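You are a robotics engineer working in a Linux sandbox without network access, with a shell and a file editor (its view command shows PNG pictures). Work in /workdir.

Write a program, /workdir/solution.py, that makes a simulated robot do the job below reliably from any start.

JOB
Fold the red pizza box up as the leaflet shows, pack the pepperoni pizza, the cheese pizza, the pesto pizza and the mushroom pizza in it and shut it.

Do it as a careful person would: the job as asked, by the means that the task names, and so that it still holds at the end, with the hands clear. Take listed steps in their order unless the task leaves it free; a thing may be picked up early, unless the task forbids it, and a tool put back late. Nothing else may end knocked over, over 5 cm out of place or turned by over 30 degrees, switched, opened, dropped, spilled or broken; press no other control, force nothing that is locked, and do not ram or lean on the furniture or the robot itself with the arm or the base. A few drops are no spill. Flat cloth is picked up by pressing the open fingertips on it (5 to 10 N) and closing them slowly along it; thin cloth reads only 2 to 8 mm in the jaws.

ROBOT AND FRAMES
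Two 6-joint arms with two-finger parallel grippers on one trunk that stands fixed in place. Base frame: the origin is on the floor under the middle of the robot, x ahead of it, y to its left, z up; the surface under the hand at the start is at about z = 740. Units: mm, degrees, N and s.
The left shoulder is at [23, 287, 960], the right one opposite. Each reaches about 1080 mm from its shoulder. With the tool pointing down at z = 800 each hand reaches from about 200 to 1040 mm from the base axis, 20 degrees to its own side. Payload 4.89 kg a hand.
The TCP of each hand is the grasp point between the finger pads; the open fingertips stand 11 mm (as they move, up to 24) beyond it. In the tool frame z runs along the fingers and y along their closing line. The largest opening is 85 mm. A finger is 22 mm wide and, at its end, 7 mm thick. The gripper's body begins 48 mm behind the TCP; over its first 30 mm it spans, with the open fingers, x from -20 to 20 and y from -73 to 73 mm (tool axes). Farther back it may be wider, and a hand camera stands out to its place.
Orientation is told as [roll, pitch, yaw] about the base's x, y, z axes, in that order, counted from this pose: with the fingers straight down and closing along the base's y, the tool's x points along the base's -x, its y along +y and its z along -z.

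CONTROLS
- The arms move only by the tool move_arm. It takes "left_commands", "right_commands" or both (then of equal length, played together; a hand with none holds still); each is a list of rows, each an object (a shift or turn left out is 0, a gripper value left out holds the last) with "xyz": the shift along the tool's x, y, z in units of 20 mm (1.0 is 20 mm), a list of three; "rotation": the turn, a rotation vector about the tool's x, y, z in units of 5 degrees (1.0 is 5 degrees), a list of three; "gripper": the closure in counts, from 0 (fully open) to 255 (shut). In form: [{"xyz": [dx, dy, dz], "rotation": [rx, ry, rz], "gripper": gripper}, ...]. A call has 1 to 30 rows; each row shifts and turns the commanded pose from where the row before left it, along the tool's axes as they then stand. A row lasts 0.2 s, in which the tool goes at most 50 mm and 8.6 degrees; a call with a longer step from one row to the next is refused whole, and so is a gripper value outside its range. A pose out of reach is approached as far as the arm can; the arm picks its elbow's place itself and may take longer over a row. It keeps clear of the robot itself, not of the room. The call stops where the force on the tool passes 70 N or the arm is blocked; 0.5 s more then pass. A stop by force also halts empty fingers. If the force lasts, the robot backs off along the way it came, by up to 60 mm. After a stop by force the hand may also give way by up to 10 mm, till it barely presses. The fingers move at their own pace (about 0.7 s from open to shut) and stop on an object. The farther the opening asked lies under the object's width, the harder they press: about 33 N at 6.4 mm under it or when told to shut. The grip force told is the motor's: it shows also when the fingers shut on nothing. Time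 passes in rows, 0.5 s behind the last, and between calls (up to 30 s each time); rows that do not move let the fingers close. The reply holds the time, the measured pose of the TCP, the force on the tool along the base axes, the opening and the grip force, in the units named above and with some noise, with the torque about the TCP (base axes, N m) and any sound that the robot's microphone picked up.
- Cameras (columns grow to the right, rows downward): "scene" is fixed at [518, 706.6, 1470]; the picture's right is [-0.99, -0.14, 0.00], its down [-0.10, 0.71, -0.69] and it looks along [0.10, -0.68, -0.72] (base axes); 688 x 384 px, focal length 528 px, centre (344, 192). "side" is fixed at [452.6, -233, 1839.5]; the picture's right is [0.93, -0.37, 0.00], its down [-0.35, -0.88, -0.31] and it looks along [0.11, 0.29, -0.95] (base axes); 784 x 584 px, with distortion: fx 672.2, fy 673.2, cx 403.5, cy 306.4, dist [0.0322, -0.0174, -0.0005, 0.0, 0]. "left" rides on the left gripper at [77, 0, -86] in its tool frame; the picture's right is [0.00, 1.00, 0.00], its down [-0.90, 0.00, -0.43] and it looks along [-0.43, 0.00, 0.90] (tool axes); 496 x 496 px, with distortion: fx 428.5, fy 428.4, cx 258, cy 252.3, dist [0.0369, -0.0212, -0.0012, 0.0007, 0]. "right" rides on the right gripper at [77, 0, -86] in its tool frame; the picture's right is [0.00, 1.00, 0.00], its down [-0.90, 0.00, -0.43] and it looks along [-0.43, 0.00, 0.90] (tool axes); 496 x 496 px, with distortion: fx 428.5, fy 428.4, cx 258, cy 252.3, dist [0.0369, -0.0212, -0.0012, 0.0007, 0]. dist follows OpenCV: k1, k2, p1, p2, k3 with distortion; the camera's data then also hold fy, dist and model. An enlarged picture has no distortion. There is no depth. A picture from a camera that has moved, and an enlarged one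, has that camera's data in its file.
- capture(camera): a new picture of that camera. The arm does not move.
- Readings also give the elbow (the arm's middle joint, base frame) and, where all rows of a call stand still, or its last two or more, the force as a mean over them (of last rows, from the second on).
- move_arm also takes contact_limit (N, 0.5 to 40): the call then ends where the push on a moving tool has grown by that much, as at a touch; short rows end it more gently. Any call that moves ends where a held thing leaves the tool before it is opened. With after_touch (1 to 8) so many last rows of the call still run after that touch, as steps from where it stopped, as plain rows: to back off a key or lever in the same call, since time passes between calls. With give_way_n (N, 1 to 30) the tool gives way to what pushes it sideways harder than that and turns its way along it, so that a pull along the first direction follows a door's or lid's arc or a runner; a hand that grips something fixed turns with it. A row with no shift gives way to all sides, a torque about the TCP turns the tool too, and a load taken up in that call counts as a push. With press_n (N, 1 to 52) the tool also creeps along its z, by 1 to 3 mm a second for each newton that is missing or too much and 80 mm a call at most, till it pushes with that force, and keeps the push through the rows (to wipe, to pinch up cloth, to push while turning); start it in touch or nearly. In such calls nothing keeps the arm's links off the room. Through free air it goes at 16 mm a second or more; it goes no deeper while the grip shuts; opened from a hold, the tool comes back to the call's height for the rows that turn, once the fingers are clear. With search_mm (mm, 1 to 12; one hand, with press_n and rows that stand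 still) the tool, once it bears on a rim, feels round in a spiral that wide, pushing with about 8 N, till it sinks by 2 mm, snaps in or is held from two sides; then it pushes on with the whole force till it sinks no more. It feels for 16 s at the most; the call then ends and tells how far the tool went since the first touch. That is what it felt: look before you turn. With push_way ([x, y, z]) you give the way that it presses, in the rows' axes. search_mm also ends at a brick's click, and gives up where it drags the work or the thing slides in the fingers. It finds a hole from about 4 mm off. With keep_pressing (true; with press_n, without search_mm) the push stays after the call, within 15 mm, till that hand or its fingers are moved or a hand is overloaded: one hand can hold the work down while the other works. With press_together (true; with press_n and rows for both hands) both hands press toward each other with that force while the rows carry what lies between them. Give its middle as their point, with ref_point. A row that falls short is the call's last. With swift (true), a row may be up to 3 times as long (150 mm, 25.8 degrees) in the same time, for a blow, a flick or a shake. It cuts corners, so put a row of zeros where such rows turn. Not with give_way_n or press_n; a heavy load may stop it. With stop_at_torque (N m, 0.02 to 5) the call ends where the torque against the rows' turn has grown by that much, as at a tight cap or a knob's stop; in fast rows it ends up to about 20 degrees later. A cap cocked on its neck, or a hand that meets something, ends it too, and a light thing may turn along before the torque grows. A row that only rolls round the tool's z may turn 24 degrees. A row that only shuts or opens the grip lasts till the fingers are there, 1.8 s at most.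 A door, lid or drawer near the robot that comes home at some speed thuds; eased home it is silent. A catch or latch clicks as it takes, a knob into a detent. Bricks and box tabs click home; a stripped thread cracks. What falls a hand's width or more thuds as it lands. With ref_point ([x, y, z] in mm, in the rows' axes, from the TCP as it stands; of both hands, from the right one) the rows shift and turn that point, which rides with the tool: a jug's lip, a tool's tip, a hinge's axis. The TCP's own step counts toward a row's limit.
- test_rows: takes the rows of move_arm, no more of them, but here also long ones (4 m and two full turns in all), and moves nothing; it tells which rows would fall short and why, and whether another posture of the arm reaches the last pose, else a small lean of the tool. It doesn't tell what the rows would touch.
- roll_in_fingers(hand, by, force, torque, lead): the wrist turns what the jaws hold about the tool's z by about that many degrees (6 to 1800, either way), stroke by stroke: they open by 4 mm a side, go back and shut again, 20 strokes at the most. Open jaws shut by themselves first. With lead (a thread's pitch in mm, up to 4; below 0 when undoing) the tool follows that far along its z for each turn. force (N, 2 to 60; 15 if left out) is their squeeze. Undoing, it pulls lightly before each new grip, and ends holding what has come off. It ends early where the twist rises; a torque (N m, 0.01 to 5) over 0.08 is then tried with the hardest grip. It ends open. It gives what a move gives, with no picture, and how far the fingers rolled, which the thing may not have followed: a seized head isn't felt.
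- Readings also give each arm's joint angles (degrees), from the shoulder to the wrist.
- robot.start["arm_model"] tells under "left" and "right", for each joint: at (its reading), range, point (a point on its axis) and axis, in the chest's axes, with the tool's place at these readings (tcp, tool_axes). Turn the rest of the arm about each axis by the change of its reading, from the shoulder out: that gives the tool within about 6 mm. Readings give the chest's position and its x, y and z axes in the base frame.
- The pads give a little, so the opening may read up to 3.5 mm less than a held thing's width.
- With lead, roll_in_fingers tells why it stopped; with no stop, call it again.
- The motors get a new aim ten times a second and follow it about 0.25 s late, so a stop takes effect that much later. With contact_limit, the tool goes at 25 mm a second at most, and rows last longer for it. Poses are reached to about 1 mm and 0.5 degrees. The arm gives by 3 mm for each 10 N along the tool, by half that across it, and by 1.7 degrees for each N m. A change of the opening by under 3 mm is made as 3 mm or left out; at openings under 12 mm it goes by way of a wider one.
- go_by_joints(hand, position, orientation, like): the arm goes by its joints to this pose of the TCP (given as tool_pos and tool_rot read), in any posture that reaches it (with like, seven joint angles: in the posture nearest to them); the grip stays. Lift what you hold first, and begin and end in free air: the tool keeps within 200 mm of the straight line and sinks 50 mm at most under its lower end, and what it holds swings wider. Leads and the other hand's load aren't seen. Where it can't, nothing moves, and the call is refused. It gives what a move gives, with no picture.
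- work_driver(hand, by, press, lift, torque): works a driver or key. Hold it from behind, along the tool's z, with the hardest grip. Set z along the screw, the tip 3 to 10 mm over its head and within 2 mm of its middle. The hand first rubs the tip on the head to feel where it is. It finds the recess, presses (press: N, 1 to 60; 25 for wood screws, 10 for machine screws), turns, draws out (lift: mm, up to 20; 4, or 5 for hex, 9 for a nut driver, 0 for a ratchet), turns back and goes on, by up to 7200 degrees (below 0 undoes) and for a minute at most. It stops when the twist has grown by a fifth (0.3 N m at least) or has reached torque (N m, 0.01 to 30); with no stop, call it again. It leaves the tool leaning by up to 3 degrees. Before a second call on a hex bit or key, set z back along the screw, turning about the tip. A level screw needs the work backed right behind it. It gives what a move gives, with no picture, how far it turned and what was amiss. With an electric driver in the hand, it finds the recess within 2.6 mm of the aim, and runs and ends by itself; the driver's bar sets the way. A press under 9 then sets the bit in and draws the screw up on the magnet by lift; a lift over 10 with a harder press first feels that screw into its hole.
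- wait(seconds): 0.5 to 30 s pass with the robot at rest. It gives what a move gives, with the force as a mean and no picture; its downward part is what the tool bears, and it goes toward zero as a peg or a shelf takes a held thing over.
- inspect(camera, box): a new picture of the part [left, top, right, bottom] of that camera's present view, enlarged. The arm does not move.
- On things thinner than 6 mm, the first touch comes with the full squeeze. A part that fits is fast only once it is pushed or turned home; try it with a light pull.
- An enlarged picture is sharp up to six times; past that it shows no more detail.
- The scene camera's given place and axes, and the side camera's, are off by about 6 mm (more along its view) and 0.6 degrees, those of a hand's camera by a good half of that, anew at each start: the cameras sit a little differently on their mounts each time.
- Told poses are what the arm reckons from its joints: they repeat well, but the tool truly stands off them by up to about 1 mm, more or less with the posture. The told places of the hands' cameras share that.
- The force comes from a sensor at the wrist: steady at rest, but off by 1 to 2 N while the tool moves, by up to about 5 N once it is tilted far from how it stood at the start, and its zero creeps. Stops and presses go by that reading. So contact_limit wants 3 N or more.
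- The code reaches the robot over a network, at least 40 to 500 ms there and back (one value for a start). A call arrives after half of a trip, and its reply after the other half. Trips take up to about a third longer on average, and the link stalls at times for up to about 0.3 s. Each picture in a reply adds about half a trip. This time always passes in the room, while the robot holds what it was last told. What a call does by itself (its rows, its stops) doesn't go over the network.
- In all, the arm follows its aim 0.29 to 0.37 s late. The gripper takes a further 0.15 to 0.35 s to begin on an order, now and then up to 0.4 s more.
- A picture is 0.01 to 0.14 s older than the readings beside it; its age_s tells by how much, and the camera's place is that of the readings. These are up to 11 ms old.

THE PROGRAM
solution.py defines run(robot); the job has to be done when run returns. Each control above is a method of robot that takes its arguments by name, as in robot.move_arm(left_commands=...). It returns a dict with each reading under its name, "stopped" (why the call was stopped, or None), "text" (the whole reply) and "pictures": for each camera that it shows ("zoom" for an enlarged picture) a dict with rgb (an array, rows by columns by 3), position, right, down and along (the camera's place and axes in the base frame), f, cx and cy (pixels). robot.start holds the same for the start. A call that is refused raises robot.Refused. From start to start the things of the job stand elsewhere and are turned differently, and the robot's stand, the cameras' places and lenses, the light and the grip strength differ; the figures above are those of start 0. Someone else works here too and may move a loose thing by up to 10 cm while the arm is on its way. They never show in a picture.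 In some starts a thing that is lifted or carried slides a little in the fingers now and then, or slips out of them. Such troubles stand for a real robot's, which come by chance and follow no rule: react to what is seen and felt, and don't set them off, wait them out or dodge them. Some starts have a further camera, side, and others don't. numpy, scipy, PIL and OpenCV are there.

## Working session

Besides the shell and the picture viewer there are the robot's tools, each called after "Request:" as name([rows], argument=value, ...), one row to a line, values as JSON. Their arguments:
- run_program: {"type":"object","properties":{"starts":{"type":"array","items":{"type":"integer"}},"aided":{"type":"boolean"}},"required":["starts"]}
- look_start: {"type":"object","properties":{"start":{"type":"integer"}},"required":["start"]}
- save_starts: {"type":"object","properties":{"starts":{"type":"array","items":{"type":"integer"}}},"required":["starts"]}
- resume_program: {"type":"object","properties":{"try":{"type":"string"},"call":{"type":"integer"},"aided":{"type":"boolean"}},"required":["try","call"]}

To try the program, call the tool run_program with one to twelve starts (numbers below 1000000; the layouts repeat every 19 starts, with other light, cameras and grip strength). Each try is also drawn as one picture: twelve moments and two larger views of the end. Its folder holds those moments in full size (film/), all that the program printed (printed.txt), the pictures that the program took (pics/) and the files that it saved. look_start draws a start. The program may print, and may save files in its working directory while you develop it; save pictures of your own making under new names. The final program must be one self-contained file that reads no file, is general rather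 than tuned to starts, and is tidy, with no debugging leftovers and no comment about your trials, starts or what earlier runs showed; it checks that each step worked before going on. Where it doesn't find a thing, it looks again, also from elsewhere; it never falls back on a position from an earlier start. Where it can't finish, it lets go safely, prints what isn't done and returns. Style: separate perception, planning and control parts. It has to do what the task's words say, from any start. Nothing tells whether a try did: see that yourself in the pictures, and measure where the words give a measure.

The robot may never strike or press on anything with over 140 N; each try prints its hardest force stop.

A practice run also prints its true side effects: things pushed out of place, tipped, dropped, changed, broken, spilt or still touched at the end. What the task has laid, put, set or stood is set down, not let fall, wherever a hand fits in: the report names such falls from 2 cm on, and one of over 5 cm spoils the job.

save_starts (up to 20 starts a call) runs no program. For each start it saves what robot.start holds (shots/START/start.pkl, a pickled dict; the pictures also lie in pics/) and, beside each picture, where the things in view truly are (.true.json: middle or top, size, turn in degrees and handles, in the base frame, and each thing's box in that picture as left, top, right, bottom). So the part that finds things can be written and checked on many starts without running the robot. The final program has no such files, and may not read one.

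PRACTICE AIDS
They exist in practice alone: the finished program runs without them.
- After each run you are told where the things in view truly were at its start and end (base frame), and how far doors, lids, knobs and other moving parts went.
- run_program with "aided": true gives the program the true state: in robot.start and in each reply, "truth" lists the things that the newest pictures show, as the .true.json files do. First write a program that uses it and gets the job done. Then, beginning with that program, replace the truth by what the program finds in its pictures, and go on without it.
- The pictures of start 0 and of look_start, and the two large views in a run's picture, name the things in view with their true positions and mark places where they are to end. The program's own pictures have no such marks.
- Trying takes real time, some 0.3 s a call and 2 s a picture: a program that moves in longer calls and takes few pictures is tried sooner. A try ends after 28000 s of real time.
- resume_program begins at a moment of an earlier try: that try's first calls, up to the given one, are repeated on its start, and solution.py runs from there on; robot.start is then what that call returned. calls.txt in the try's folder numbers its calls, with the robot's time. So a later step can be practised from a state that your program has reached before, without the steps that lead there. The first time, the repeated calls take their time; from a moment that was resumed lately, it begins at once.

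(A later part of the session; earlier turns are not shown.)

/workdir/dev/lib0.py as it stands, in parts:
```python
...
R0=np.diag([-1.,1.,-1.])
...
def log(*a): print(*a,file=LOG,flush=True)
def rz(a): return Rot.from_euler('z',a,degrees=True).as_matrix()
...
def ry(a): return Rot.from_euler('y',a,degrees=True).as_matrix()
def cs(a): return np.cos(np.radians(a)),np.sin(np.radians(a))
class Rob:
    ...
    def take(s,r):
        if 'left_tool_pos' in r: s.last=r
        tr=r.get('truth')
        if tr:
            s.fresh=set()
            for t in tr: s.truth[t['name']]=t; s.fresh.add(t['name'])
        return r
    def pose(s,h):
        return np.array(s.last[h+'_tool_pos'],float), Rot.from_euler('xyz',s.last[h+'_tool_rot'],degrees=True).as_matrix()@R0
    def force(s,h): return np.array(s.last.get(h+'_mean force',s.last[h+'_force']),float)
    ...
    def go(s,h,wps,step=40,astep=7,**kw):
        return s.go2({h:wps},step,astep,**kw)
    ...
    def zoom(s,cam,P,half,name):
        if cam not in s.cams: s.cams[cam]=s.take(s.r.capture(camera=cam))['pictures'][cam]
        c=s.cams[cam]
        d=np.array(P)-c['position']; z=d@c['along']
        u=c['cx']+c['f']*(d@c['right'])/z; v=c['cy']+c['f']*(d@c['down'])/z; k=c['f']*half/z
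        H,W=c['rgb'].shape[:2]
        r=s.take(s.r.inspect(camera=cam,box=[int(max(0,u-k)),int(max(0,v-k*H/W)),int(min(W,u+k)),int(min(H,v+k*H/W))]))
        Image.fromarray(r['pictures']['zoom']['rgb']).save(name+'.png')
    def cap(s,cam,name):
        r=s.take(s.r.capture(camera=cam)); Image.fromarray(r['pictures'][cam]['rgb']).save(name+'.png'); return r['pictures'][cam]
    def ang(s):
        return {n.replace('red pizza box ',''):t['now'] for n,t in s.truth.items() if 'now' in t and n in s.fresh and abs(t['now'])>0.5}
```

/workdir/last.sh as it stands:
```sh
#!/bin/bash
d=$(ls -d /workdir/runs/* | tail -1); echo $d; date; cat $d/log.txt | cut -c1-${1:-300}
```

Request:
run_program(starts=[0], aided=true)

```text
start 0: the program ran to its end; ended at 64 s after 26 calls; force stops 0; side effects: pizza box is still touched; picture: runs/004_start0/film.png
truly, at the start (base frame, mm): red pizza box middle [496.0, 100.0, 741.0], turned -105.0 degrees; pepperoni pizza middle [626.0, -300.0, 753.0], turned 74.0 degrees; red pizza box inside top [498.0, 99.0, 743.0], turned -105.0 degrees; cheese pizza middle [650.0, -216.0, 753.0], turned 114.0 degrees; pesto pizza middle [541.0, -276.0, 753.0], turned 154.0 degrees; mushroom pizza middle [566.0, -191.0, 753.0], turned -166.0 degrees; red pizza box left back ear middle [626.0, 170.0, 741.0], turned to 0.0 degrees (shut 90.0, open 0.0); red pizza box back wall middle [600.0, 72.0, 741.0], turned to -0.0 degrees (shut 90.0, open 0.0); red pizza box left lid wing middle [725.0, 133.0, 741.0], turned to 0.0 degrees (shut 90.0, open 0.0); red pizza box lid middle [698.0, 45.0, 741.0], turned to 0.0 degrees (shut 90.0, open 0.0); red pizza box left side middle [523.0, 198.0, 741.0], turned to 0.0 degrees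 (shut 90.0, open 0.0); red pizza box right back ear middle [572.0, -27.0, 741.0], turned to 0.0 degrees (shut 90.0, open 0.0); red pizza box right lid wing middle [676.0, -45.0, 741.0], turned to 0.0 degrees (shut 90.0, open 0.0); red pizza box lid flap middle [792.0, 19.0, 741.0], turned to 0.0 degrees (shut 90.0, open 0.0); red pizza box right side middle [469.0, 1.0, 741.0], turned to 0.0 degrees (shut 90.0, open 0.0); pizza project tray middle [596.0, -246.0, 748.0], turned 74.0 degrees
truly, at the end (base frame, mm): red pizza box middle [497.0, 100.0, 741.0], turned -105.0 degrees; pepperoni pizza middle [626.0, -300.0, 753.0], turned 74.0 degrees; red pizza box inside top [498.0, 99.0, 743.0], turned -105.0 degrees; cheese pizza middle [650.0, -216.0, 753.0], turned 114.0 degrees; pesto pizza middle [541.0, -276.0, 753.0], turned 154.0 degrees; mushroom pizza middle [566.0, -191.0, 753.0], turned -166.0 degrees; red pizza box left side middle [523.0, 198.0, 742.0], turned to 0.1 degrees (shut 90.0, open 0.0); red pizza box right side middle [470.0, 1.0, 742.0], turned to 1.0 degrees (shut 90.0, open 0.0); red pizza box left back ear middle [626.0, 170.0, 742.0], turned to 0.1 degrees (shut 90.0, open 0.0); red pizza box left front ear middle [418.0, 227.0, 742.0], turned to 0.0 degrees (shut 90.0, open 0.0); red pizza box right back ear middle [573.0, -27.0, 742.0], turned to 0.0 degrees (shut 90.0, open 0.0); red pizza box right front ear middle [365.0, 30.0, 742.0], turned to -0.0 degrees (shut 90.0, open 0.0); red pizza box front wall middle [393.0, 128.0, 742.0], turned to 0.0 degrees (shut 90.0, open 0.0); red pizza box back wall middle [600.0, 71.0, 741.0], turned to 0.1 degrees (shut 90.0, open 0.0); red pizza box wall top middle [370.0, 134.0, 742.0],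 turned to -0.0 degrees (shut 90.0, open 0.0); red pizza box inner wall middle [347.0, 140.0, 742.0], turned to -0.0 degrees (shut 90.0, open 0.0)
truly, parts that move: red pizza box left back ear turns from 90 (shut) to 0 (open) degrees: 0 at the start, 0 to 0.1 on the way, 0.1 at the end; red pizza box back wall turns from 90 (shut) to 0 (open) degrees: -0 at the start, -0 to 0.1 on the way, 0.1 at the end; red pizza box left lid wing turns from 90 (shut) to 0 (open) degrees: 0 at the start, 0 to 0 on the way, 0 at the end; red pizza box lid turns from 90 (shut) to 0 (open) degrees: 0 at the start, 0 to 0 on the way, 0 at the end; red pizza box left side turns from 90 (shut) to 0 (open) degrees: 0 at the start, 0 to 0.1 on the way, 0.1 at the end; red pizza box right back ear turns from 90 (shut) to 0 (open) degrees: 0 at the start, 0 to 0 on the way, 0 at the end; red pizza box right lid wing turns from 90 (shut) to 0 (open) degrees: 0 at the start, 0 to 0 on the way, 0 at the end; red pizza box lid flap turns from 90 (shut) to 0 (open) degrees: 0 at the start, 0 to 0 on the way, 0 at the end
```

```bash
/workdir/last.sh
```

```text
/workdir/runs/004_start0
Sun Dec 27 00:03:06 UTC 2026
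above [136.   -0.5  30.6] [-0.2  0.6  0.9] {} [496.0, 100.0, 741.0]
down [136.3  -0.3  24.7] [-1.3 -0.5  0.5] {} [496.0, 100.0, 741.0]
132 [132.7   0.6  25.1] [-0.8 -0.  -0.1] {} [496.0, 100.0, 741.0]
130 [130.3   0.3  25.2] [-0.3 -0.3  0.2] {} [496.0, 100.0, 741.0]
129 [129.5  -0.3  24.3] [-0.2 -0.3 -0.1] {} [496.0, 100.0, 741.0]
128 [128.5  -0.   24.3] [ 0.8 -0.6  0. ] {} [496.0, 100.0, 741.0]
127 [128.2  -0.   24.3] [ 3.  -1.4  0.1] {} [496.0, 100.0, 741.0]
126 [127.7   0.1  24.5] [ 5.6 -0.5  0.4] {} [496.0, 100.0, 741.0]
('arc', 5) [127.1  -0.5  27.5] [ 0.7  0.3 -0.4] {'right side': 1.0} [496.0, 100.0, 741.0]
('arc', 10) [128.1  -0.1  31.8] [-0.9 -0.7 -0. ] {'right side': 1.0} [496.0, 100.0, 741.0]
('arc', 15) [127.9   0.2  35.5] [-0.5  0.2  0.5] {'right side': 1.0} [496.0, 100.0, 741.0]
('arc', 20) [128.1  -0.1  38.6] [-0.3 -0.3 -0.2] {'right side': 1.0} [496.0, 100.0, 741.0]
('arc', 30) [124.9  -0.5  45.5] [-1.  -0.4  0.1] {'right side': 1.0} [496.0, 100.0, 741.0]
('arc', 45) [118.2  -0.2  49.9] [-1.  -0.2  0.3] {'right side': 1.0} [496.0, 100.0, 741.0]
('arc', 60) [109.4   0.   49.7] [-1.   0.5  0.1] {'right side': 1.0} [496.0, 100.0, 741.0]
('arc', 75) [99.7 -0.1 49.8] [-0.7 -0.2  0.5] {'right side': 1.0} [496.0, 100.0, 741.0]
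('arc', 90) [88.6 -0.4 49.6] [-0.5 -0.2  0.4] {'right side': 1.0} [496.0, 100.0, 741.0]
released [140.3  -0.5  50. ] [-0.4 -0.4  0.3] {'right side': 1.0} [496.0, 100.0, 741.0]
5s [140.2  -0.6  49.9] [-0.7 -0.5  0.2] {'right side': 1.0} [497.0, 100.0, 741.0]
25s [140.2  -0.5  49.9] [-0.7 -0.5  0.2] {'right side': 1.0} [497.0, 100.0, 741.0]
```

View /workdir/runs/004_start0/z1.png

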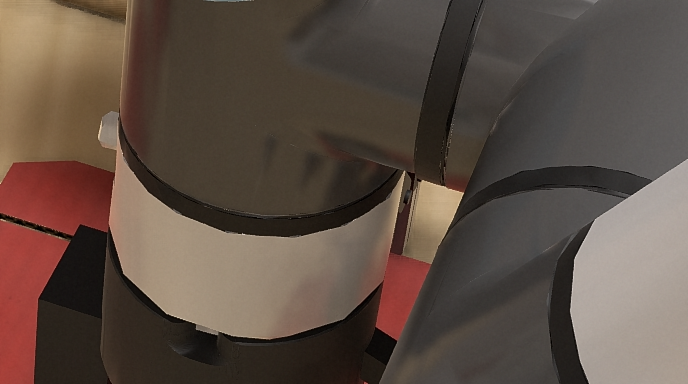

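```bash
cd /workdir; cat > dev/e2.py <<'E'
import pickle
def run(robot):
    b=Rob(robot)
    c=b.cams['scene']; P=c['position']+650*c['along']
    out={}
    def shot(name,half,off):
        p,R=b.pose('left'); Q=p+R[:,2]*off
        d=Q-c['position']; z=d@c['along']
        u=c['cx']+c['f']*(d@c['right'])/z; v=c['cy']+c['f']*(d@c['down'])/z; k=c['f']*half/z
        r=robot.inspect(camera='scene',box=[int(u-k*688/384),int(v-k),int(u+k*688/384),int(v+k)])
        out[name]=(r['pictures']['zoom'],p,R,b.last['left_grip_width'])
    z=c['down']; x=c['right']; y=np.cross(z,x)
    R=np.column_stack([x,y,z])
    b.go('left',[(P,R,255)]); b.take(robot.wait(seconds=1)); log(b.last['text'])
    shot('w_far',150,-100); shot('w_near',40,-5)
    R2=R@rz(90)
    b.go('left',[(P,R2,255)]); b.take(robot.wait(seconds=1))
    shot('c_far',150,-100); shot('c_near',40,-5)
    b.go('left',[(P,R2,128)]); b.take(robot.wait(seconds=1))
    shot('h_near',70,-35)
    b.go('left',[(P,R2,0)]); b.take(robot.wait(seconds=1))
    shot('o_near',70,-35)
    for g in [0,30,60,90,120,150,180,200,210,220,230,240,250,255]:
        b.go('left',[(None,None,g)]); b.take(robot.wait(seconds=.5)); log(g,b.last['left_grip_width'],b.last['left_grasp_force'])
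    pickle.dump(out,open('grip.pkl','wb'))
E
cat dev/lib0.py dev/e2.py > solution.py
```

```text
(no output)
```

Request:
run_program(starts=[0])

```text
start 0: the program crashed; ended at 4 s after 3 calls; force stops 0; side effects: none; picture: runs/005_start0/film.png
truly, at the start (base frame, mm): red pizza box middle [496.0, 100.0, 741.0], turned -105.0 degrees; pepperoni pizza middle [626.0, -300.0, 753.0], turned 74.0 degrees; red pizza box inside top [498.0, 99.0, 743.0], turned -105.0 degrees; cheese pizza middle [650.0, -216.0, 753.0], turned 114.0 degrees; pesto pizza middle [541.0, -276.0, 753.0], turned 154.0 degrees; mushroom pizza middle [566.0, -191.0, 753.0], turned -166.0 degrees; red pizza box left back ear middle [626.0, 170.0, 741.0], turned to 0.0 degrees (shut 90.0, open 0.0); red pizza box back wall middle [600.0, 72.0, 741.0], turned to -0.0 degrees (shut 90.0, open 0.0); red pizza box left lid wing middle [725.0, 133.0, 741.0], turned to 0.0 degrees (shut 90.0, open 0.0); red pizza box lid middle [698.0, 45.0, 741.0], turned to 0.0 degrees (shut 90.0, open 0.0); red pizza box left side middle [523.0, 198.0, 741.0], turned to 0.0 degrees (shut 90.0, open 0.0); red pizza box right back ear middle [572.0, -27.0, 741.0], turned to 0.0 degrees (shut 90.0, open 0.0); red pizza box right lid wing middle [676.0, -45.0, 741.0], turned to 0.0 degrees (shut 90.0, open 0.0); red pizza box lid flap middle [792.0, 19.0, 741.0], turned to 0.0 degrees (shut 90.0, open 0.0); red pizza box right side middle [469.0, 1.0, 741.0], turned to 0.0 degrees (shut 90.0, open 0.0); pizza project tray middle [596.0, -246.0, 748.0], turned 74.0 degrees
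truly, at the end (base frame, mm): red pizza box middle [496.0, 100.0, 741.0], turned -105.0 degrees; pepperoni pizza middle [626.0, -300.0, 753.0], turned 74.0 degrees; red pizza box inside top [498.0, 99.0, 743.0], turned -105.0 degrees; cheese pizza middle [650.0, -216.0, 753.0], turned 114.0 degrees; pesto pizza middle [541.0, -276.0, 753.0], turned 154.0 degrees; mushroom pizza middle [566.0, -191.0, 753.0], turned -166.0 degrees; red pizza box left side middle [523.0, 198.0, 741.0], turned to 0.0 degrees (shut 90.0, open 0.0); red pizza box left back ear middle [626.0, 170.0, 741.0], turned to 0.0 degrees (shut 90.0, open 0.0); red pizza box left front ear middle [418.0, 227.0, 741.0], turned to -0.0 degrees (shut 90.0, open 0.0); red pizza box back wall middle [600.0, 72.0, 741.0], turned to -0.0 degrees (shut 90.0, open 0.0); red pizza box left lid wing middle [725.0, 133.0, 741.0], turned to 0.0 degrees (shut 90.0, open 0.0); red pizza box front wall middle [393.0, 128.0, 741.0], turned to -0.0 degrees (shut 90.0, open 0.0); pizza project tray middle [596.0, -246.0, 748.0], turned 74.0 degrees; red pizza box lid middle [698.0, 45.0, 741.0], turned to 0.0 degrees (shut 90.0, open 0.0); red pizza box wall top middle [370.0, 134.0, 741.0], turned to 0.0 degrees (shut 90.0, open 0.0); red pizza box inner wall middle [347.0, 140.0, 741.0], turned to 0.0 degrees (shut 90.0, open 0.0)
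truly, parts that move: red pizza box left back ear turns from 90 (shut) to 0 (open) degrees: 0 at the start, 0 to 0 on the way, 0 at the end; red pizza box back wall turns from 90 (shut) to 0 (open) degrees: -0 at the start, -0 to -0 on the way, -0 at the end; red pizza box left lid wing turns from 90 (shut) to 0 (open) degrees: 0 at the start, 0 to 0 on the way, 0 at the end; red pizza box lid turns from 90 (shut) to 0 (open) degrees: 0 at the start, 0 to 0 on the way, 0 at the end; red pizza box left side turns from 90 (shut) to 0 (open) degrees: 0 at the start, 0 to 0 on the way, 0 at the end; red pizza box right back ear turns from 90 (shut) to 0 (open) degrees: 0 at the start, 0 to 0 on the way, 0 at the end; red pizza box right lid wing turns from 90 (shut) to 0 (open) degrees: 0 at the start, 0 to 0 on the way, 0 at the end; red pizza box lid flap turns from 90 (shut) to 0 (open) degrees: 0 at the start, 0 to 0 on the way, 0 at the end
Traceback (most recent call last):
  File "solution.py", line 86, in run
    shot('w_far',150,-100); shot('w_near',40,-5)
    ~~~~^^^^^^^^^^^^^^^^^^
  File "solution.py", line 81, in shot
    r=robot.inspect(camera='scene',box=[int(u-k*688/384),int(v-k),int(u+k*688/384),int(v+k)])
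Refused: -11 is not a number from 0 to 384
```

```bash
cd /workdir; ./last.sh | tail -15; cat > dev/showgrip.py <<'E'
import pickle,numpy as np,cv2,glob
d=sorted(glob.glob('/workdir/runs/*'))[-1]
o=pickle.load(open(d+'/grip.pkl','rb'))
ims=[]
for n,(c,p,R,w) in o.items():
    im=(255*(c['rgb']/255.)**0.55).astype(np.uint8).copy()
    def pr(P):
        q=P-c['position']; z=q@c['along']; return int(round(c['cx']+c['f']*(q@c['right'])/z)),int(round(c['cy']+c['f']*(q@c['down'])/z))
    ax=R[:,0] if n[0]=='w' else R[:,1]
    st=50 if 'far' in n else 10
    for a in range(-150,151,st):
        for z in range(-300,51,st):
            u=pr(p+ax*a+R[:,2]*z); cv2.circle(im,u,2 if a==0 and z==0 else 1,(255,0,0) if a==0 or z==0 else (0,255,0),-1)
    cv2.putText(im,n+' %.1f'%w,(5,20),0,.6,(0,0,255),2)
    ims.append(im)
H=np.vstack([np.hstack(ims[i:i+2]) for i in(0,2,4)])
cv2.imwrite('/workdir/pics/grip.png',H[...,::-1])
E
python3 dev/showgrip.py
```

```text
left_grip_width: 0.0
left_grasp_force: 26.3
left_joint angles: [19.1, 23.5, 0.0, 87.1, 85.0, 129.9, 36.8]
left_elbow: [218.0, 357.9, 1350.0]
right_tool_pos: [646.0, -403.0, 1052.7]
right_tool_rot: [0.0, 0.0, 0.0]
right_force: [0.0, 0.0, -0.3]
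right_mean force: [-0.03, 0.03, -0.05]
right_torque: [0.0, 0.0, 0.0]
right_grip_width: 85.1
right_grasp_force: 0.0
right_joint angles: [-11.6, 11.9, 0.0, 90.1, 102.0, 90.0, -11.6]
right_elbow: [146.9, -431.0, 1376.0]
chest position: [0.1, 0.1, 960.1]
chest axes: [[1.0, 0.0, 0.0], [0.0, 1.0, 0.0], [0.0, 0.0, 1.0]]Traceback (most recent call last):
  File "/workdir/dev/showgrip.py", line 3, in <module>
    o=pickle.load(open(d+'/grip.pkl','rb'))
                  ~~~~^^^^^^^^^^^^^^^^^^^^
FileNotFoundError: [Errno 2] No such file or directory: '/workdir/runs/005_start0/grip.pkl'
```

View /workdir/pics/grip.png

```text
The path /workdir/pics/grip.png does not exist. Please provide a valid path.
```

```bash
cd /workdir; sed -i "s|box=\[int(u-k\*688/384),int(v-k),int(u+k\*688/384),int(v+k)\]|box=[max(0,int(u-k*688/384)),max(0,int(v-k)),min(688,int(u+k*688/384)),min(384,int(v+k))]|" dev/e2.py; sed -i "s|P=c\['position'\]+650\*c\['along'\]|P=c['position']+650*c['along']+60*c['down']|" dev/e2.py; cat dev/lib0.py dev/e2.py > solution.py
```

```text
(no output)
```

Request:
run_program(starts=[0], aided=true)

```text
start 0: the program ran to its end; ended at 61 s after 42 calls; force stops 0; side effects: none; picture: runs/006_start0/film.png
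truly, at the start (base frame, mm): red pizza box middle [496.0, 100.0, 741.0], turned -105.0 degrees; pepperoni pizza middle [626.0, -300.0, 753.0], turned 74.0 degrees; red pizza box inside top [498.0, 99.0, 743.0], turned -105.0 degrees; cheese pizza middle [650.0, -216.0, 753.0], turned 114.0 degrees; pesto pizza middle [541.0, -276.0, 753.0], turned 154.0 degrees; mushroom pizza middle [566.0, -191.0, 753.0], turned -166.0 degrees; red pizza box left back ear middle [626.0, 170.0, 741.0], turned to 0.0 degrees (shut 90.0, open 0.0); red pizza box back wall middle [600.0, 72.0, 741.0], turned to -0.0 degrees (shut 90.0, open 0.0); red pizza box left lid wing middle [725.0, 133.0, 741.0], turned to 0.0 degrees (shut 90.0, open 0.0); red pizza box lid middle [698.0, 45.0, 741.0], turned to 0.0 degrees (shut 90.0, open 0.0); red pizza box left side middle [523.0, 198.0, 741.0], turned to 0.0 degrees (shut 90.0, open 0.0); red pizza box right back ear middle [572.0, -27.0, 741.0], turned to 0.0 degrees (shut 90.0, open 0.0); red pizza box right lid wing middle [676.0, -45.0, 741.0], turned to 0.0 degrees (shut 90.0, open 0.0); red pizza box lid flap middle [792.0, 19.0, 741.0], turned to 0.0 degrees (shut 90.0, open 0.0); red pizza box right side middle [469.0, 1.0, 741.0], turned to 0.0 degrees (shut 90.0, open 0.0); pizza project tray middle [596.0, -246.0, 748.0], turned 74.0 degrees
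truly, at the end (base frame, mm): red pizza box middle [496.0, 100.0, 741.0], turned -105.0 degrees; pepperoni pizza middle [626.0, -300.0, 753.0], turned 74.0 degrees; red pizza box inside top [498.0, 99.0, 743.0], turned -105.0 degrees; cheese pizza middle [650.0, -216.0, 753.0], turned 114.0 degrees; pesto pizza middle [541.0, -276.0, 753.0], turned 154.0 degrees; mushroom pizza middle [566.0, -191.0, 753.0], turned -166.0 degrees; red pizza box left side middle [523.0, 198.0, 741.0], turned to 0.0 degrees (shut 90.0, open 0.0); red pizza box left back ear middle [626.0, 170.0, 741.0], turned to 0.0 degrees (shut 90.0, open 0.0); red pizza box left front ear middle [418.0, 227.0, 741.0], turned to -0.0 degrees (shut 90.0, open 0.0); red pizza box left lid wing middle [725.0, 133.0, 741.0], turned to 0.0 degrees (shut 90.0, open 0.0); red pizza box back wall middle [600.0, 72.0, 741.0], turned to -0.0 degrees (shut 90.0, open 0.0); red pizza box front wall middle [393.0, 128.0, 741.0], turned to -0.0 degrees (shut 90.0, open 0.0); red pizza box wall top middle [370.0, 134.0, 741.0], turned to 0.0 degrees (shut 90.0, open 0.0); pizza project tray middle [596.0, -246.0, 748.0], turned 74.0 degrees; red pizza box inner wall middle [347.0, 140.0, 741.0], turned to 0.0 degrees (shut 90.0, open 0.0); red pizza box lid middle [698.0, 45.0, 741.0], turned to 0.0 degrees (shut 90.0, open 0.0)
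truly, parts that move: red pizza box left back ear turns from 90 (shut) to 0 (open) degrees: 0 at the start, 0 to 0 on the way, 0 at the end; red pizza box back wall turns from 90 (shut) to 0 (open) degrees: -0 at the start, -0 to -0 on the way, -0 at the end; red pizza box left lid wing turns from 90 (shut) to 0 (open) degrees: 0 at the start, 0 to 0 on the way, 0 at the end; red pizza box lid turns from 90 (shut) to 0 (open) degrees: 0 at the start, 0 to 0 on the way, 0 at the end; red pizza box left side turns from 90 (shut) to 0 (open) degrees: 0 at the start, 0 to 0 on the way, 0 at the end; red pizza box right back ear turns from 90 (shut) to 0 (open) degrees: 0 at the start, 0 to 0 on the way, 0 at the end; red pizza box right lid wing turns from 90 (shut) to 0 (open) degrees: 0 at the start, 0 to 0 on the way, 0 at the end; red pizza box lid flap turns from 90 (shut) to 0 (open) degrees: 0 at the start, 0 to 0 on the way, 0 at the end
```

```bash
cd /workdir; ./last.sh | tail -14; python3 dev/showgrip.py
```

```text
0 84.8 0.0
30 74.8 0.1
60 64.7 0.0
90 54.9 0.0
120 44.8 0.0
150 34.7 0.0
180 24.9 0.1
200 18.8 0.1
210 14.8 0.2
220 12.0 0.1
230 8.1 0.2
240 5.9 0.0
250 1.7 0.0
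255 0.0 26.4
```

View /workdir/pics/grip.png

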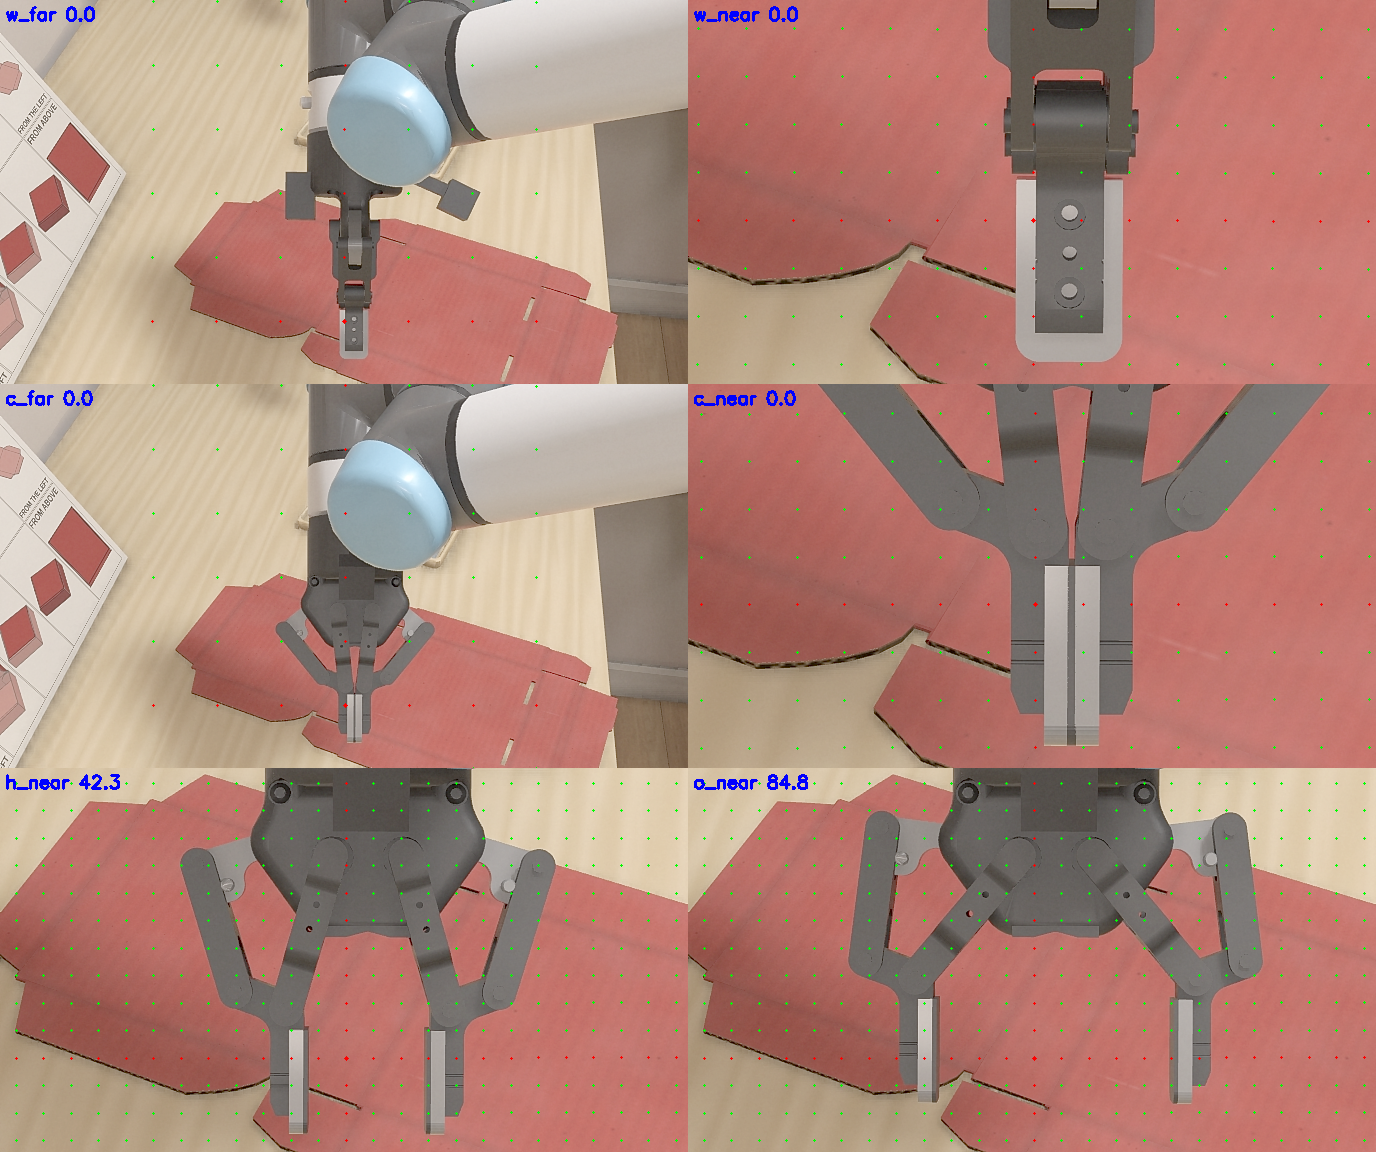

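```bash
cd /workdir; cat > dev/e3.py <<'E'
def run(robot):
    b=Rob(robot)
    box=b.truth['red pizza box']; C=np.array(box['centre']); C[2]=740; B=rz(box['yaw'])
    W=lambda x,y,z: C+B@np.array([x,y,z],float)
    def st(tag,h='right'): log(tag,B.T@(b.pose(h)[0]-C),B.T@b.force(h),b.ang(),b.truth['red pizza box']['centre'])
    yaw=box['yaw']+90
    RL=rz(yaw)@R0
    r=b.go('left',[(W(-60,0,60),RL,255),(W(-60,0,30),RL,255)])
    r=b.go('left',[(None,None)]*5,press_n=30,keep_pressing=True)
    RR=rz(yaw)@R0
    H=[(None,None)]*2
    r=b.go('right',[(W(136,0,160),RR,255),(W(136,0,30),RR,255)]); st('above')
    r=b.go('right',[(W(136,0,24.0),RR)]+H); st('down')
    for x in [129,127,125]:
        r=b.go('right',[(W(x,0,24.0),RR)]+H); st(x)
    b.cap('side','s')
    for z in [1,2,3,4,5,6,8,10]:
        r=b.go('right',[(W(125-z*z/82,0,24.0+z),RR)]+H); st(('z',z))
    if b.ang().get('right side',0)>4:
      for a in [20,30,45,60,75,90]:
        c,s_=cs(a); L=41
        x=81.5+L*c+5.8-(2 if a<35 else 0); z=min(L*s_,28)+24
        if a>40: x=81.5+33*c/s_+5.8
        r=b.go('right',[(W(x,0,z),RR)]+H); st(('arc',a))
      r=b.go('right',[(W(140,0,50),RR)]+H,step=10); st('released')
      b.take(robot.wait(seconds=5)); st('5s')
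      b.take(robot.wait(seconds=20)); st('25s')
    b.zoom('side',W(120,0,20),120,'zend')
E
cat dev/lib0.py dev/e3.py > solution.py
```

```text
(no output)
```

Request:
run_program(starts=[0], aided=true)

```text
start 0: the program ran to its end; ended at 28 s after 17 calls; force stops 0; side effects: pizza box is still touched; picture: runs/007_start0/film.png
truly, at the start (base frame, mm): red pizza box middle [496.0, 100.0, 741.0], turned -105.0 degrees; pepperoni pizza middle [626.0, -300.0, 753.0], turned 74.0 degrees; red pizza box inside top [498.0, 99.0, 743.0], turned -105.0 degrees; cheese pizza middle [650.0, -216.0, 753.0], turned 114.0 degrees; pesto pizza middle [541.0, -276.0, 753.0], turned 154.0 degrees; mushroom pizza middle [566.0, -191.0, 753.0], turned -166.0 degrees; red pizza box left back ear middle [626.0, 170.0, 741.0], turned to 0.0 degrees (shut 90.0, open 0.0); red pizza box back wall middle [600.0, 72.0, 741.0], turned to -0.0 degrees (shut 90.0, open 0.0); red pizza box left lid wing middle [725.0, 133.0, 741.0], turned to 0.0 degrees (shut 90.0, open 0.0); red pizza box lid middle [698.0, 45.0, 741.0], turned to 0.0 degrees (shut 90.0, open 0.0); red pizza box left side middle [523.0, 198.0, 741.0], turned to 0.0 degrees (shut 90.0, open 0.0); red pizza box right back ear middle [572.0, -27.0, 741.0], turned to 0.0 degrees (shut 90.0, open 0.0); red pizza box right lid wing middle [676.0, -45.0, 741.0], turned to 0.0 degrees (shut 90.0, open 0.0); red pizza box lid flap middle [792.0, 19.0, 741.0], turned to 0.0 degrees (shut 90.0, open 0.0); red pizza box right side middle [469.0, 1.0, 741.0], turned to 0.0 degrees (shut 90.0, open 0.0); pizza project tray middle [596.0, -246.0, 748.0], turned 74.0 degrees
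truly, at the end (base frame, mm): red pizza box middle [497.0, 100.0, 741.0], turned -105.0 degrees; pepperoni pizza middle [626.0, -300.0, 753.0], turned 74.0 degrees; red pizza box inside top [498.0, 99.0, 743.0], turned -105.0 degrees; cheese pizza middle [650.0, -216.0, 753.0], turned 114.0 degrees; pesto pizza middle [541.0, -276.0, 753.0], turned 154.0 degrees; mushroom pizza middle [566.0, -191.0, 753.0], turned -166.0 degrees; red pizza box right side middle [470.0, 1.0, 742.0], turned to 0.0 degrees (shut 90.0, open 0.0); red pizza box left side middle [524.0, 198.0, 741.0], turned to 0.1 degrees (shut 90.0, open 0.0); red pizza box right back ear middle [573.0, -27.0, 742.0], turned to 0.1 degrees (shut 90.0, open 0.0); red pizza box right front ear middle [365.0, 30.0, 742.0], turned to 0.0 degrees (shut 90.0, open 0.0); red pizza box left back ear middle [626.0, 170.0, 741.0], turned to 0.1 degrees (shut 90.0, open 0.0); red pizza box left front ear middle [418.0, 227.0, 742.0], turned to 0.0 degrees (shut 90.0, open 0.0); red pizza box front wall middle [393.0, 128.0, 742.0], turned to 0.0 degrees (shut 90.0, open 0.0); red pizza box back wall middle [600.0, 71.0, 741.0], turned to 0.1 degrees (shut 90.0, open 0.0); red pizza box wall top middle [370.0, 134.0, 742.0], turned to -0.0 degrees (shut 90.0, open 0.0); red pizza box inner wall middle [347.0, 140.0, 742.0], turned to -0.0 degrees (shut 90.0, open 0.0)
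truly, parts that move: red pizza box left back ear turns from 90 (shut) to 0 (open) degrees: 0 at the start, 0 to 0.1 on the way, 0.1 at the end; red pizza box back wall turns from 90 (shut) to 0 (open) degrees: -0 at the start, -0 to 0.1 on the way, 0.1 at the end; red pizza box left lid wing turns from 90 (shut) to 0 (open) degrees: 0 at the start, 0 to 0 on the way, 0 at the end; red pizza box lid turns from 90 (shut) to 0 (open) degrees: 0 at the start, 0 to 0 on the way, 0 at the end; red pizza box left side turns from 90 (shut) to 0 (open) degrees: 0 at the start, 0 to 0.1 on the way, 0.1 at the end; red pizza box right back ear turns from 90 (shut) to 0 (open) degrees: 0 at the start, 0 to 0.1 on the way, 0.1 at the end; red pizza box right lid wing turns from 90 (shut) to 0 (open) degrees: 0 at the start, 0 to 0 on the way, 0 at the end; red pizza box lid flap turns from 90 (shut) to 0 (open) degrees: 0 at the start, 0 to 0 on the way, 0 at the end
```

```bash
/workdir/last.sh
```

```text
/workdir/runs/007_start0
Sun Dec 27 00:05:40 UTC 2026
above [136.5  -0.4  30.5] [-0.9  0.3  0.8] {} [496.0, 100.0, 741.0]
down [136.7   0.1  24.6] [-0.6 -0.1  0.6] {} [496.0, 100.0, 741.0]
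129 [129.2  -0.2  24.6] [-0.7 -0.4  0.4] {} [496.0, 100.0, 741.0]
127 [127.6  -0.4  26. ] [1.4 0.3 3.3] {} [496.0, 100.0, 741.0]
125 [125.8  -0.4  26.4] [ 2.9 -0.6  6.3] {} [496.0, 100.0, 741.0]
('z', 1) [125.7  -0.4  26.4] [ 2.7 -0.9  6. ] {} [496.0, 100.0, 741.0]
('z', 2) [125.7  -0.3  26.6] [ 1.2 -1.7  4. ] {} [496.0, 100.0, 741.0]
('z', 3) [125.3  -0.5  27.5] [ 0.1 -0.6  0.8] {} [496.0, 100.0, 741.0]
('z', 4) [125.1   0.1  28.7] [-0.1 -0.4  0.1] {} [497.0, 100.0, 741.0]
('z', 5) [125.4  -0.4  29. ] [-0.1 -0.4  0.1] {} [497.0, 100.0, 741.0]
('z', 6) [125.3   0.2  30.5] [-0.  -0.2  0.2] {} [497.0, 100.0, 741.0]
('z', 8) [124.   -0.7  32.7] [-0.1  0.  -0.1] {} [497.0, 100.0, 741.0]
('z', 10) [124.3  -0.6  34.1] [-0.6 -0.3 -0.5] {} [497.0, 100.0, 741.0]
```

```bash
cd /workdir; cat > dev/e3.py <<'E'
def run(robot):
    b=Rob(robot)
    box=b.truth['red pizza box']; C=np.array(box['centre']); C[2]=740; B=rz(box['yaw'])
    W=lambda x,y,z: C+B@np.array([x,y,z],float)
    yaw=box['yaw']+90
    RL=rz(yaw)@R0
    r=b.go('left',[(W(-60,0,60),RL,255),(W(-60,0,30),RL,255)])
    r=b.go('left',[(None,None)]*5,press_n=30,keep_pressing=True)
    H=[(None,None)]*2
    first=True
    for name,R,corner,g in [('narrow',B@rz(180)@R0,(-11,0,24),255),('narrow tilt10',B@ry(10)@rz(180)@R0,(-11,0,24),255),('back',B@rz(90)@R0,(0,5.8,24),255),('back tilt8',B@ry(8)@rz(90)@R0,(0,5.8,24),255),('back tilt-10',B@ry(-10)@rz(90)@R0,(0,5.8,24),255),('inner',B@rz(90)@R0,(0,-20,22),135)]:
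        off=R@np.array(corner,float); log(name,B.T@off)
        P=lambda x,z: W(x,0,z)-off
        def st(tag,h='right'): log('  ',tag,B.T@(b.pose(h)[0]+off-C),B.T@b.force(h),b.ang())
        if name=='inner':
            # other finger would land on the flap: lean so that it stays higher
            R=B@ry(10)@rz(90)@R0; off=R@np.array(corner,float)
        b.go('right',[(P(127,100 if first else 30),R,g),(P(127,10),R,g)]); 
        if first: b.cap('side','s')
        first=False
        b.go('right',[(P(127,-3),R)],contact_limit=3); st('touch')
        z0=(B.T@(b.pose('right')[0]+off-C))[2]
        for x in [124,122,121,120,119]:
            b.go('right',[(P(x,z0-0.7),R)]+H); st(x)
        for z in [1,2,4,6,8]:
            r=b.go('right',[(P(119-z*z/82,z0+z),R)]+H); st(('z',z))
        b.go('right',[(P(135,z0+10),R)]+H); st('off')
E
cat dev/lib0.py dev/e3.py > solution.py
```

```text
(no output)
```

Request:
run_program(starts=[0], aided=true)

```text
start 0: the program ran to its end; ended at 132 s after 81 calls; force stops 0; side effects: pizza box is still touched; picture: runs/008_start0/film.png
truly, at the start (base frame, mm): red pizza box middle [496.0, 100.0, 741.0], turned -105.0 degrees; pepperoni pizza middle [626.0, -300.0, 753.0], turned 74.0 degrees; red pizza box inside top [498.0, 99.0, 743.0], turned -105.0 degrees; cheese pizza middle [650.0, -216.0, 753.0], turned 114.0 degrees; pesto pizza middle [541.0, -276.0, 753.0], turned 154.0 degrees; mushroom pizza middle [566.0, -191.0, 753.0], turned -166.0 degrees; red pizza box left back ear middle [626.0, 170.0, 741.0], turned to 0.0 degrees (shut 90.0, open 0.0); red pizza box back wall middle [600.0, 72.0, 741.0], turned to -0.0 degrees (shut 90.0, open 0.0); red pizza box left lid wing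 middle [725.0, 133.0, 741.0], turned to 0.0 degrees (shut 90.0, open 0.0); red pizza box lid middle [698.0, 45.0, 741.0], turned to 0.0 degrees (shut 90.0, open 0.0); red pizza box left side middle [523.0, 198.0, 741.0], turned to 0.0 degrees (shut 90.0, open 0.0); red pizza box right back ear middle [572.0, -27.0, 741.0], turned to 0.0 degrees (shut 90.0, open 0.0); red pizza box right lid wing middle [676.0, -45.0, 741.0], turned to 0.0 degrees (shut 90.0, open 0.0); red pizza box lid flap middle [792.0, 19.0, 741.0], turned to 0.0 degrees (shut 90.0, open 0.0); red pizza box right side middle [469.0, 1.0, 741.0], turned to 0.0 degrees (shut 90.0, open 0.0); pizza project tray middle [596.0, -246.0, 748.0], turned 74.0 degrees
truly, at the end (base frame, mm): red pizza box middle [498.0, 100.0, 741.0], turned -106.0 degrees; pepperoni pizza middle [626.0, -300.0, 753.0], turned 74.0 degrees; red pizza box inside top [499.0, 100.0, 743.0], turned -106.0 degrees; cheese pizza middle [650.0, -216.0, 753.0], turned 114.0 degrees; pesto pizza middle [541.0, -276.0, 753.0], turned 154.0 degrees; mushroom pizza middle [566.0, -191.0, 753.0], turned -166.0 degrees; red pizza box right side middle [470.0, 2.0, 742.0], turned to 0.1 degrees (shut 90.0, open 0.0); red pizza box left side middle [525.0, 199.0, 742.0], turned to 0.2 degrees (shut 90.0, open 0.0); red pizza box right back ear middle [573.0, -26.0, 742.0], turned to 0.1 degrees (shut 90.0, open 0.0); red pizza box right front ear middle [366.0, 31.0, 742.0], turned to 0.0 degrees (shut 90.0, open 0.0); red pizza box left back ear middle [628.0, 170.0, 742.0], turned to 0.2 degrees (shut 90.0, open 0.0); red pizza box left front ear middle [420.0, 228.0, 742.0], turned to 0.0 degrees (shut 90.0, open 0.0); red pizza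 box front wall middle [394.0, 129.0, 742.0], turned to 0.1 degrees (shut 90.0, open 0.0); red pizza box back wall middle [601.0, 72.0, 741.0], turned to 0.1 degrees (shut 90.0, open 0.0); red pizza box wall top middle [371.0, 135.0, 742.0], turned to -0.0 degrees (shut 90.0, open 0.0); red pizza box inner wall middle [349.0, 142.0, 742.0], turned to -0.0 degrees (shut 90.0, open 0.0)
truly, parts that move: red pizza box left back ear turns from 90 (shut) to 0 (open) degrees: 0 at the start, 0 to 0.2 on the way, 0.2 at the end; red pizza box back wall turns from 90 (shut) to 0 (open) degrees: -0 at the start, -0 to 0.1 on the way, 0.1 at the end; red pizza box left lid wing turns from 90 (shut) to 0 (open) degrees: 0 at the start, 0 to 0 on the way, 0 at the end; red pizza box lid turns from 90 (shut) to 0 (open) degrees: 0 at the start, 0 to 0 on the way, 0 at the end; red pizza box left side turns from 90 (shut) to 0 (open) degrees: 0 at the start, 0 to 0.2 on the way, 0.2 at the end; red pizza box right back ear turns from 90 (shut) to 0 (open) degrees: 0 at the start, 0 to 0.1 on the way, 0.1 at the end; red pizza box right lid wing turns from 90 (shut) to 0 (open) degrees: 0 at the start, 0 to 0 on the way, 0 at the end; red pizza box lid flap turns from 90 (shut) to 0 (open) degrees: 0 at the start, 0 to 0 on the way, 0 at the end
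```

```bash
/workdir/last.sh | grep -v '#'
```

```text
/workdir/runs/008_start0
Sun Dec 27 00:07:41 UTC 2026
narrow [-11.   0. -24.]
   touch [127.5  -0.6  -0.1] [-0.8 -0.1  0.3] {}
   124 [123.6   0.8   0.1] [0.4 0.1 1.7] {}
   122 [122.6   0.7   0. ] [3.3 0.9 3.4] {}
   121 [122.5   0.7   0. ] [6.1 1.1 4. ] {}
   120 [122.4   0.5   0. ] [8.9 1.6 4.4] {}
   119 [122.3   0.6   0. ] [10.4 -0.6  5. ] {}
   ('z', 1) [122.2   0.6   0. ] [ 9.7 -0.1  2.7] {}
   ('z', 2) [122.1   0.7   0.2] [9.1 0.4 0.5] {}
   ('z', 4) [122.    0.5   1.8] [ 8.7  0.7 -0.9] {'right side': 2.6}
   ('z', 6) [121.6   0.5   4. ] [ 8.5  0.8 -1.2] {'right side': 5.3}
   ('z', 8) [121.5   0.5   5.4] [ 8.1  0.5 -2.1] {'right side': 7.6}
   off [134.9   0.5  10.2] [-0.9 -0.3  0.7] {'right side': 0.7}
narrow tilt10 [-15.    0.  -21.7]
   touch [127.    0.5   4. ] [-2.   1.   1.4] {'right side': 0.7}
   124 [123.9  -0.2   3.5] [-0.3  0.2  2.6] {'right side': 0.7}
   122 [122.1  -0.2   3.6] [ 0.4 -0.   2.9] {'right side': 0.7}
   121 [121.    0.    3.6] [ 0.4 -0.   3.2] {'right side': 0.7}
   120 [120.4   0.1   3.7] [ 0.9 -0.1  3.5] {'right side': 0.7}
   119 [119.3   0.3   3.9] [ 1.3 -0.1  2.9] {}
   ('z', 1) [118.8  -0.4   5. ] [-0.4  0.2  0.6] {}
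   ('z', 2) [118.6  -0.1   5.5] [-0.7  0.1  0.7] {}
   ('z', 4) [118.5  -0.5   7.7] [-1.9  0.4  0.1] {}
   ('z', 6) [118.3  -0.3   9.5] [-1.4 -0.3 -0.1] {}
   ('z', 8) [118.2   0.3  12.2] [-1.1 -0.8 -0.2] {}
   off [134.9  -0.1  13.4] [-0.7 -0.1  0.8] {}
back [ -5.8   0.  -24. ]
   touch [127.6  -0.6   0. ] [-0.9 -0.2  1.2] {}
   124 [123.7   0.7  -0.1] [ 0.2 -0.6  2.7] {}
   122 [122.4   0.6   0.1] [1.8 0.3 3. ] {}
   121 [122.1   0.7   0.1] [5.4 0.3 3.7] {}
   120 [122.1   0.7   0.1] [5.9 0.5 3.7] {}
   119 [121.8   0.9   0.1] [8.2 1.3 4. ] {}
   ('z', 1) [121.6   0.8   0.4] [7.8 1.8 0.1] {'right side': 0.8}
   ('z', 2) [121.6   0.7   0.4] [ 7.6  1.6 -0.1] {'right side': 0.8}
   ('z', 4) [121.1   0.5   2. ] [ 9.2 -0.3 -1.1] {'right side': 3.4}
   ('z', 6) [120.8   0.5   3.9] [ 8.3  2.1 -1.6] {'right side': 5.9}
   ('z', 8) [120.6   0.5   6. ] [ 7.5  0.  -1.9] {'right side': 8.9}
   off [134.7   0.3   9.7] [-0.3 -0.3  0. ] {}
back tilt8 [ -9.1   0.  -23. ]
   touch [126.3   0.4   1.2] [ 0.  -0.4  1.1] {}
   124 [124.6   0.1   1.3] [0.4 0.3 2.4] {}
   122 [122.6   0.1   1. ] [0.9 0.4 3. ] {}
   121 [121.7   0.2   1.2] [ 1.  -0.4  3.1] {}
   120 [120.9   0.2   1.3] [ 0.9 -0.2  3.5] {}
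   119 [120.4   0.1   2. ] [ 2.1 -0.6  5.6] {}
   ('z', 1) [119.5   0.4   3.1] [ 1.  -0.3  3.2] {}
   ('z', 2) [119.5   0.1   3.4] [-0.6 -0.   1. ] {}
   ('z', 4) [119.5   0.8   5.5] [-1.1 -0.2  0.5] {}
   ('z', 6) [118.5  -0.2   6.9] [-1.5 -0.5  0.8] {}
   ('z', 8) [118.6   0.2   9.3] [-1.4 -0.5  0. ] {}
   off [135.3  -0.3  11.7] [-0.5 -0.5  0.3] {}
back tilt-10 [ -1.5   0.  -24.6]
   touch [127.3  -0.2  -0.2] [-0.5 -0.3  0.2] {}
   124 [124.2   0.2  -0.4] [ 1.1 -0.2  2.2] {}
   122 [122.7  -0.1  -0.3] [2.7 0.9 2.7] {}
   121 [122.5  -0.1  -0.3] [4.1 0.6 3.3] {}
   120 [122.3   0.   -0.3] [ 7.6 -0.2  4.2] {}
   119 [121.8   0.1  -0.4] [10.8 -0.   4.8] {}
   ('z', 1) [121.3   0.1  -0.3] [10.5  0.8  0.2] {}
   ('z', 2) [121.4   0.2   0.5] [ 8.6 -0.2 -0.6] {'right side': 1.2}
   ('z', 4) [121.    0.    2.3] [ 9.2  0.4 -1.4] {'right side': 3.7}
   ('z', 6) [120.8   0.2   3.9] [ 9.6  0.1 -1.9] {'right side': 5.9}
   ('z', 8) [120.9   0.1   5.3] [ 9.2  0.5 -2.2] {'right side': 8.0}
   off [134.8  -0.    9.8] [-0.1 -0.1 -0.3] {}
inner [ 20.  -0. -22.]
   touch [126.5  -0.2   1.4] [-1.4 -0.7  1.3] {}
   124 [124.6   0.7   1.6] [-0.1 -0.9  3.2] {}
   122 [122.7   0.4   1.5] [0.4 0.7 2.5] {}
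   121 [121.9   0.4   1.5] [0.7 0.3 2.7] {}
   120 [121.3   0.5   1.5] [ 1.6 -0.   2.5] {}
   119 [120.7   0.7   1.4] [4.6 0.3 2.6] {}
   ('z', 1) [120.7   0.7   1.8] [ 4.5  0.6 -0.1] {'right side': 0.8}
   ('z', 2) [121.1   0.7   2.4] [ 3.8  0.2 -0.9] {'right side': 1.3}
   ('z', 4) [120.5   0.7   4.3] [ 4.7  0.5 -0.9] {'right side': 4.1}
   ('z', 6) [120.5   0.6   6.1] [ 4.8  0.4 -1.3] {'right side': 6.6}
   ('z', 8) [120.    0.6   7.6] [ 4.6  0.  -1.8] {'right side': 8.0}
   off [135.2   0.5  10.7] [-1.2 -0.5  0.7] {}
```

```bash
cd /workdir; cat > dev/e4.py <<'E'
def run(robot):
    b=Rob(robot)
    box=b.truth['red pizza box']; C=np.array(box['centre']); C[2]=740; B=rz(box['yaw'])
    W=lambda x,y,z: C+B@np.array([x,y,z],float)
    yaw=box['yaw']+90
    RL=rz(yaw)@R0
    r=b.go('left',[(W(-70,0,60),RL,255),(W(-70,0,30),RL,255)])
    r=b.go('left',[(None,None)]*5,press_n=30,keep_pressing=True)
    H=[(None,None)]*2
    R=B@rz(180)@R0; off=R@np.array((-11,0,24),float)
    P=lambda x,z: W(x,0,z)-off
    def st(tag,h='right'): log('  ',tag,B.T@(b.pose(h)[0]+off-C),B.T@b.force(h),b.ang())
    b.go('right',[(P(127,100),R,255),(P(127,10),R)]); b.cap('side','s')
    b.go('right',[(P(127,-3),R)],contact_limit=3); st('touch')
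    b.go('right',[(P(119.5,-0.7),R)]+H,step=3); st('push')
    def at(a,sq=0):
        c,s_=cs(a)
        if a<=90: return P(81.5+(41-sq)*c+1.3*s_,min(max(0,(41-sq)*s_-1*(a>20)),34))
        return P(81.5+35*c+1.3*s_,1.3+35*s_-1.3*c)
    b.go('right',[(at(a,2.5 if a<25 else 1),R) for a in (3,6,9,12,16,20,25,30,35,40,45)]+H); st(45)
    for A in (60,75,90,105,120,135,150):
        a0=b.ang().get('right side',0)
        b.go('right',[(at(a),R) for a in np.arange(a0,A+.1,5)]+[(at(A),R)]+H); st(A)
        b.go('right',[(at(a),R) for a in np.arange(A,max(15,A-80),-5)]+H); st('back')
        b.take(robot.wait(seconds=3)); st('3s')
    b.take(robot.wait(seconds=30)); st('30s')
    b.take(robot.wait(seconds=30)); st('60s')
    b.zoom('side',W(100,0,20),120,'zend')
E
cat dev/lib0.py dev/e4.py > solution.py
```

```text
(no output)
```

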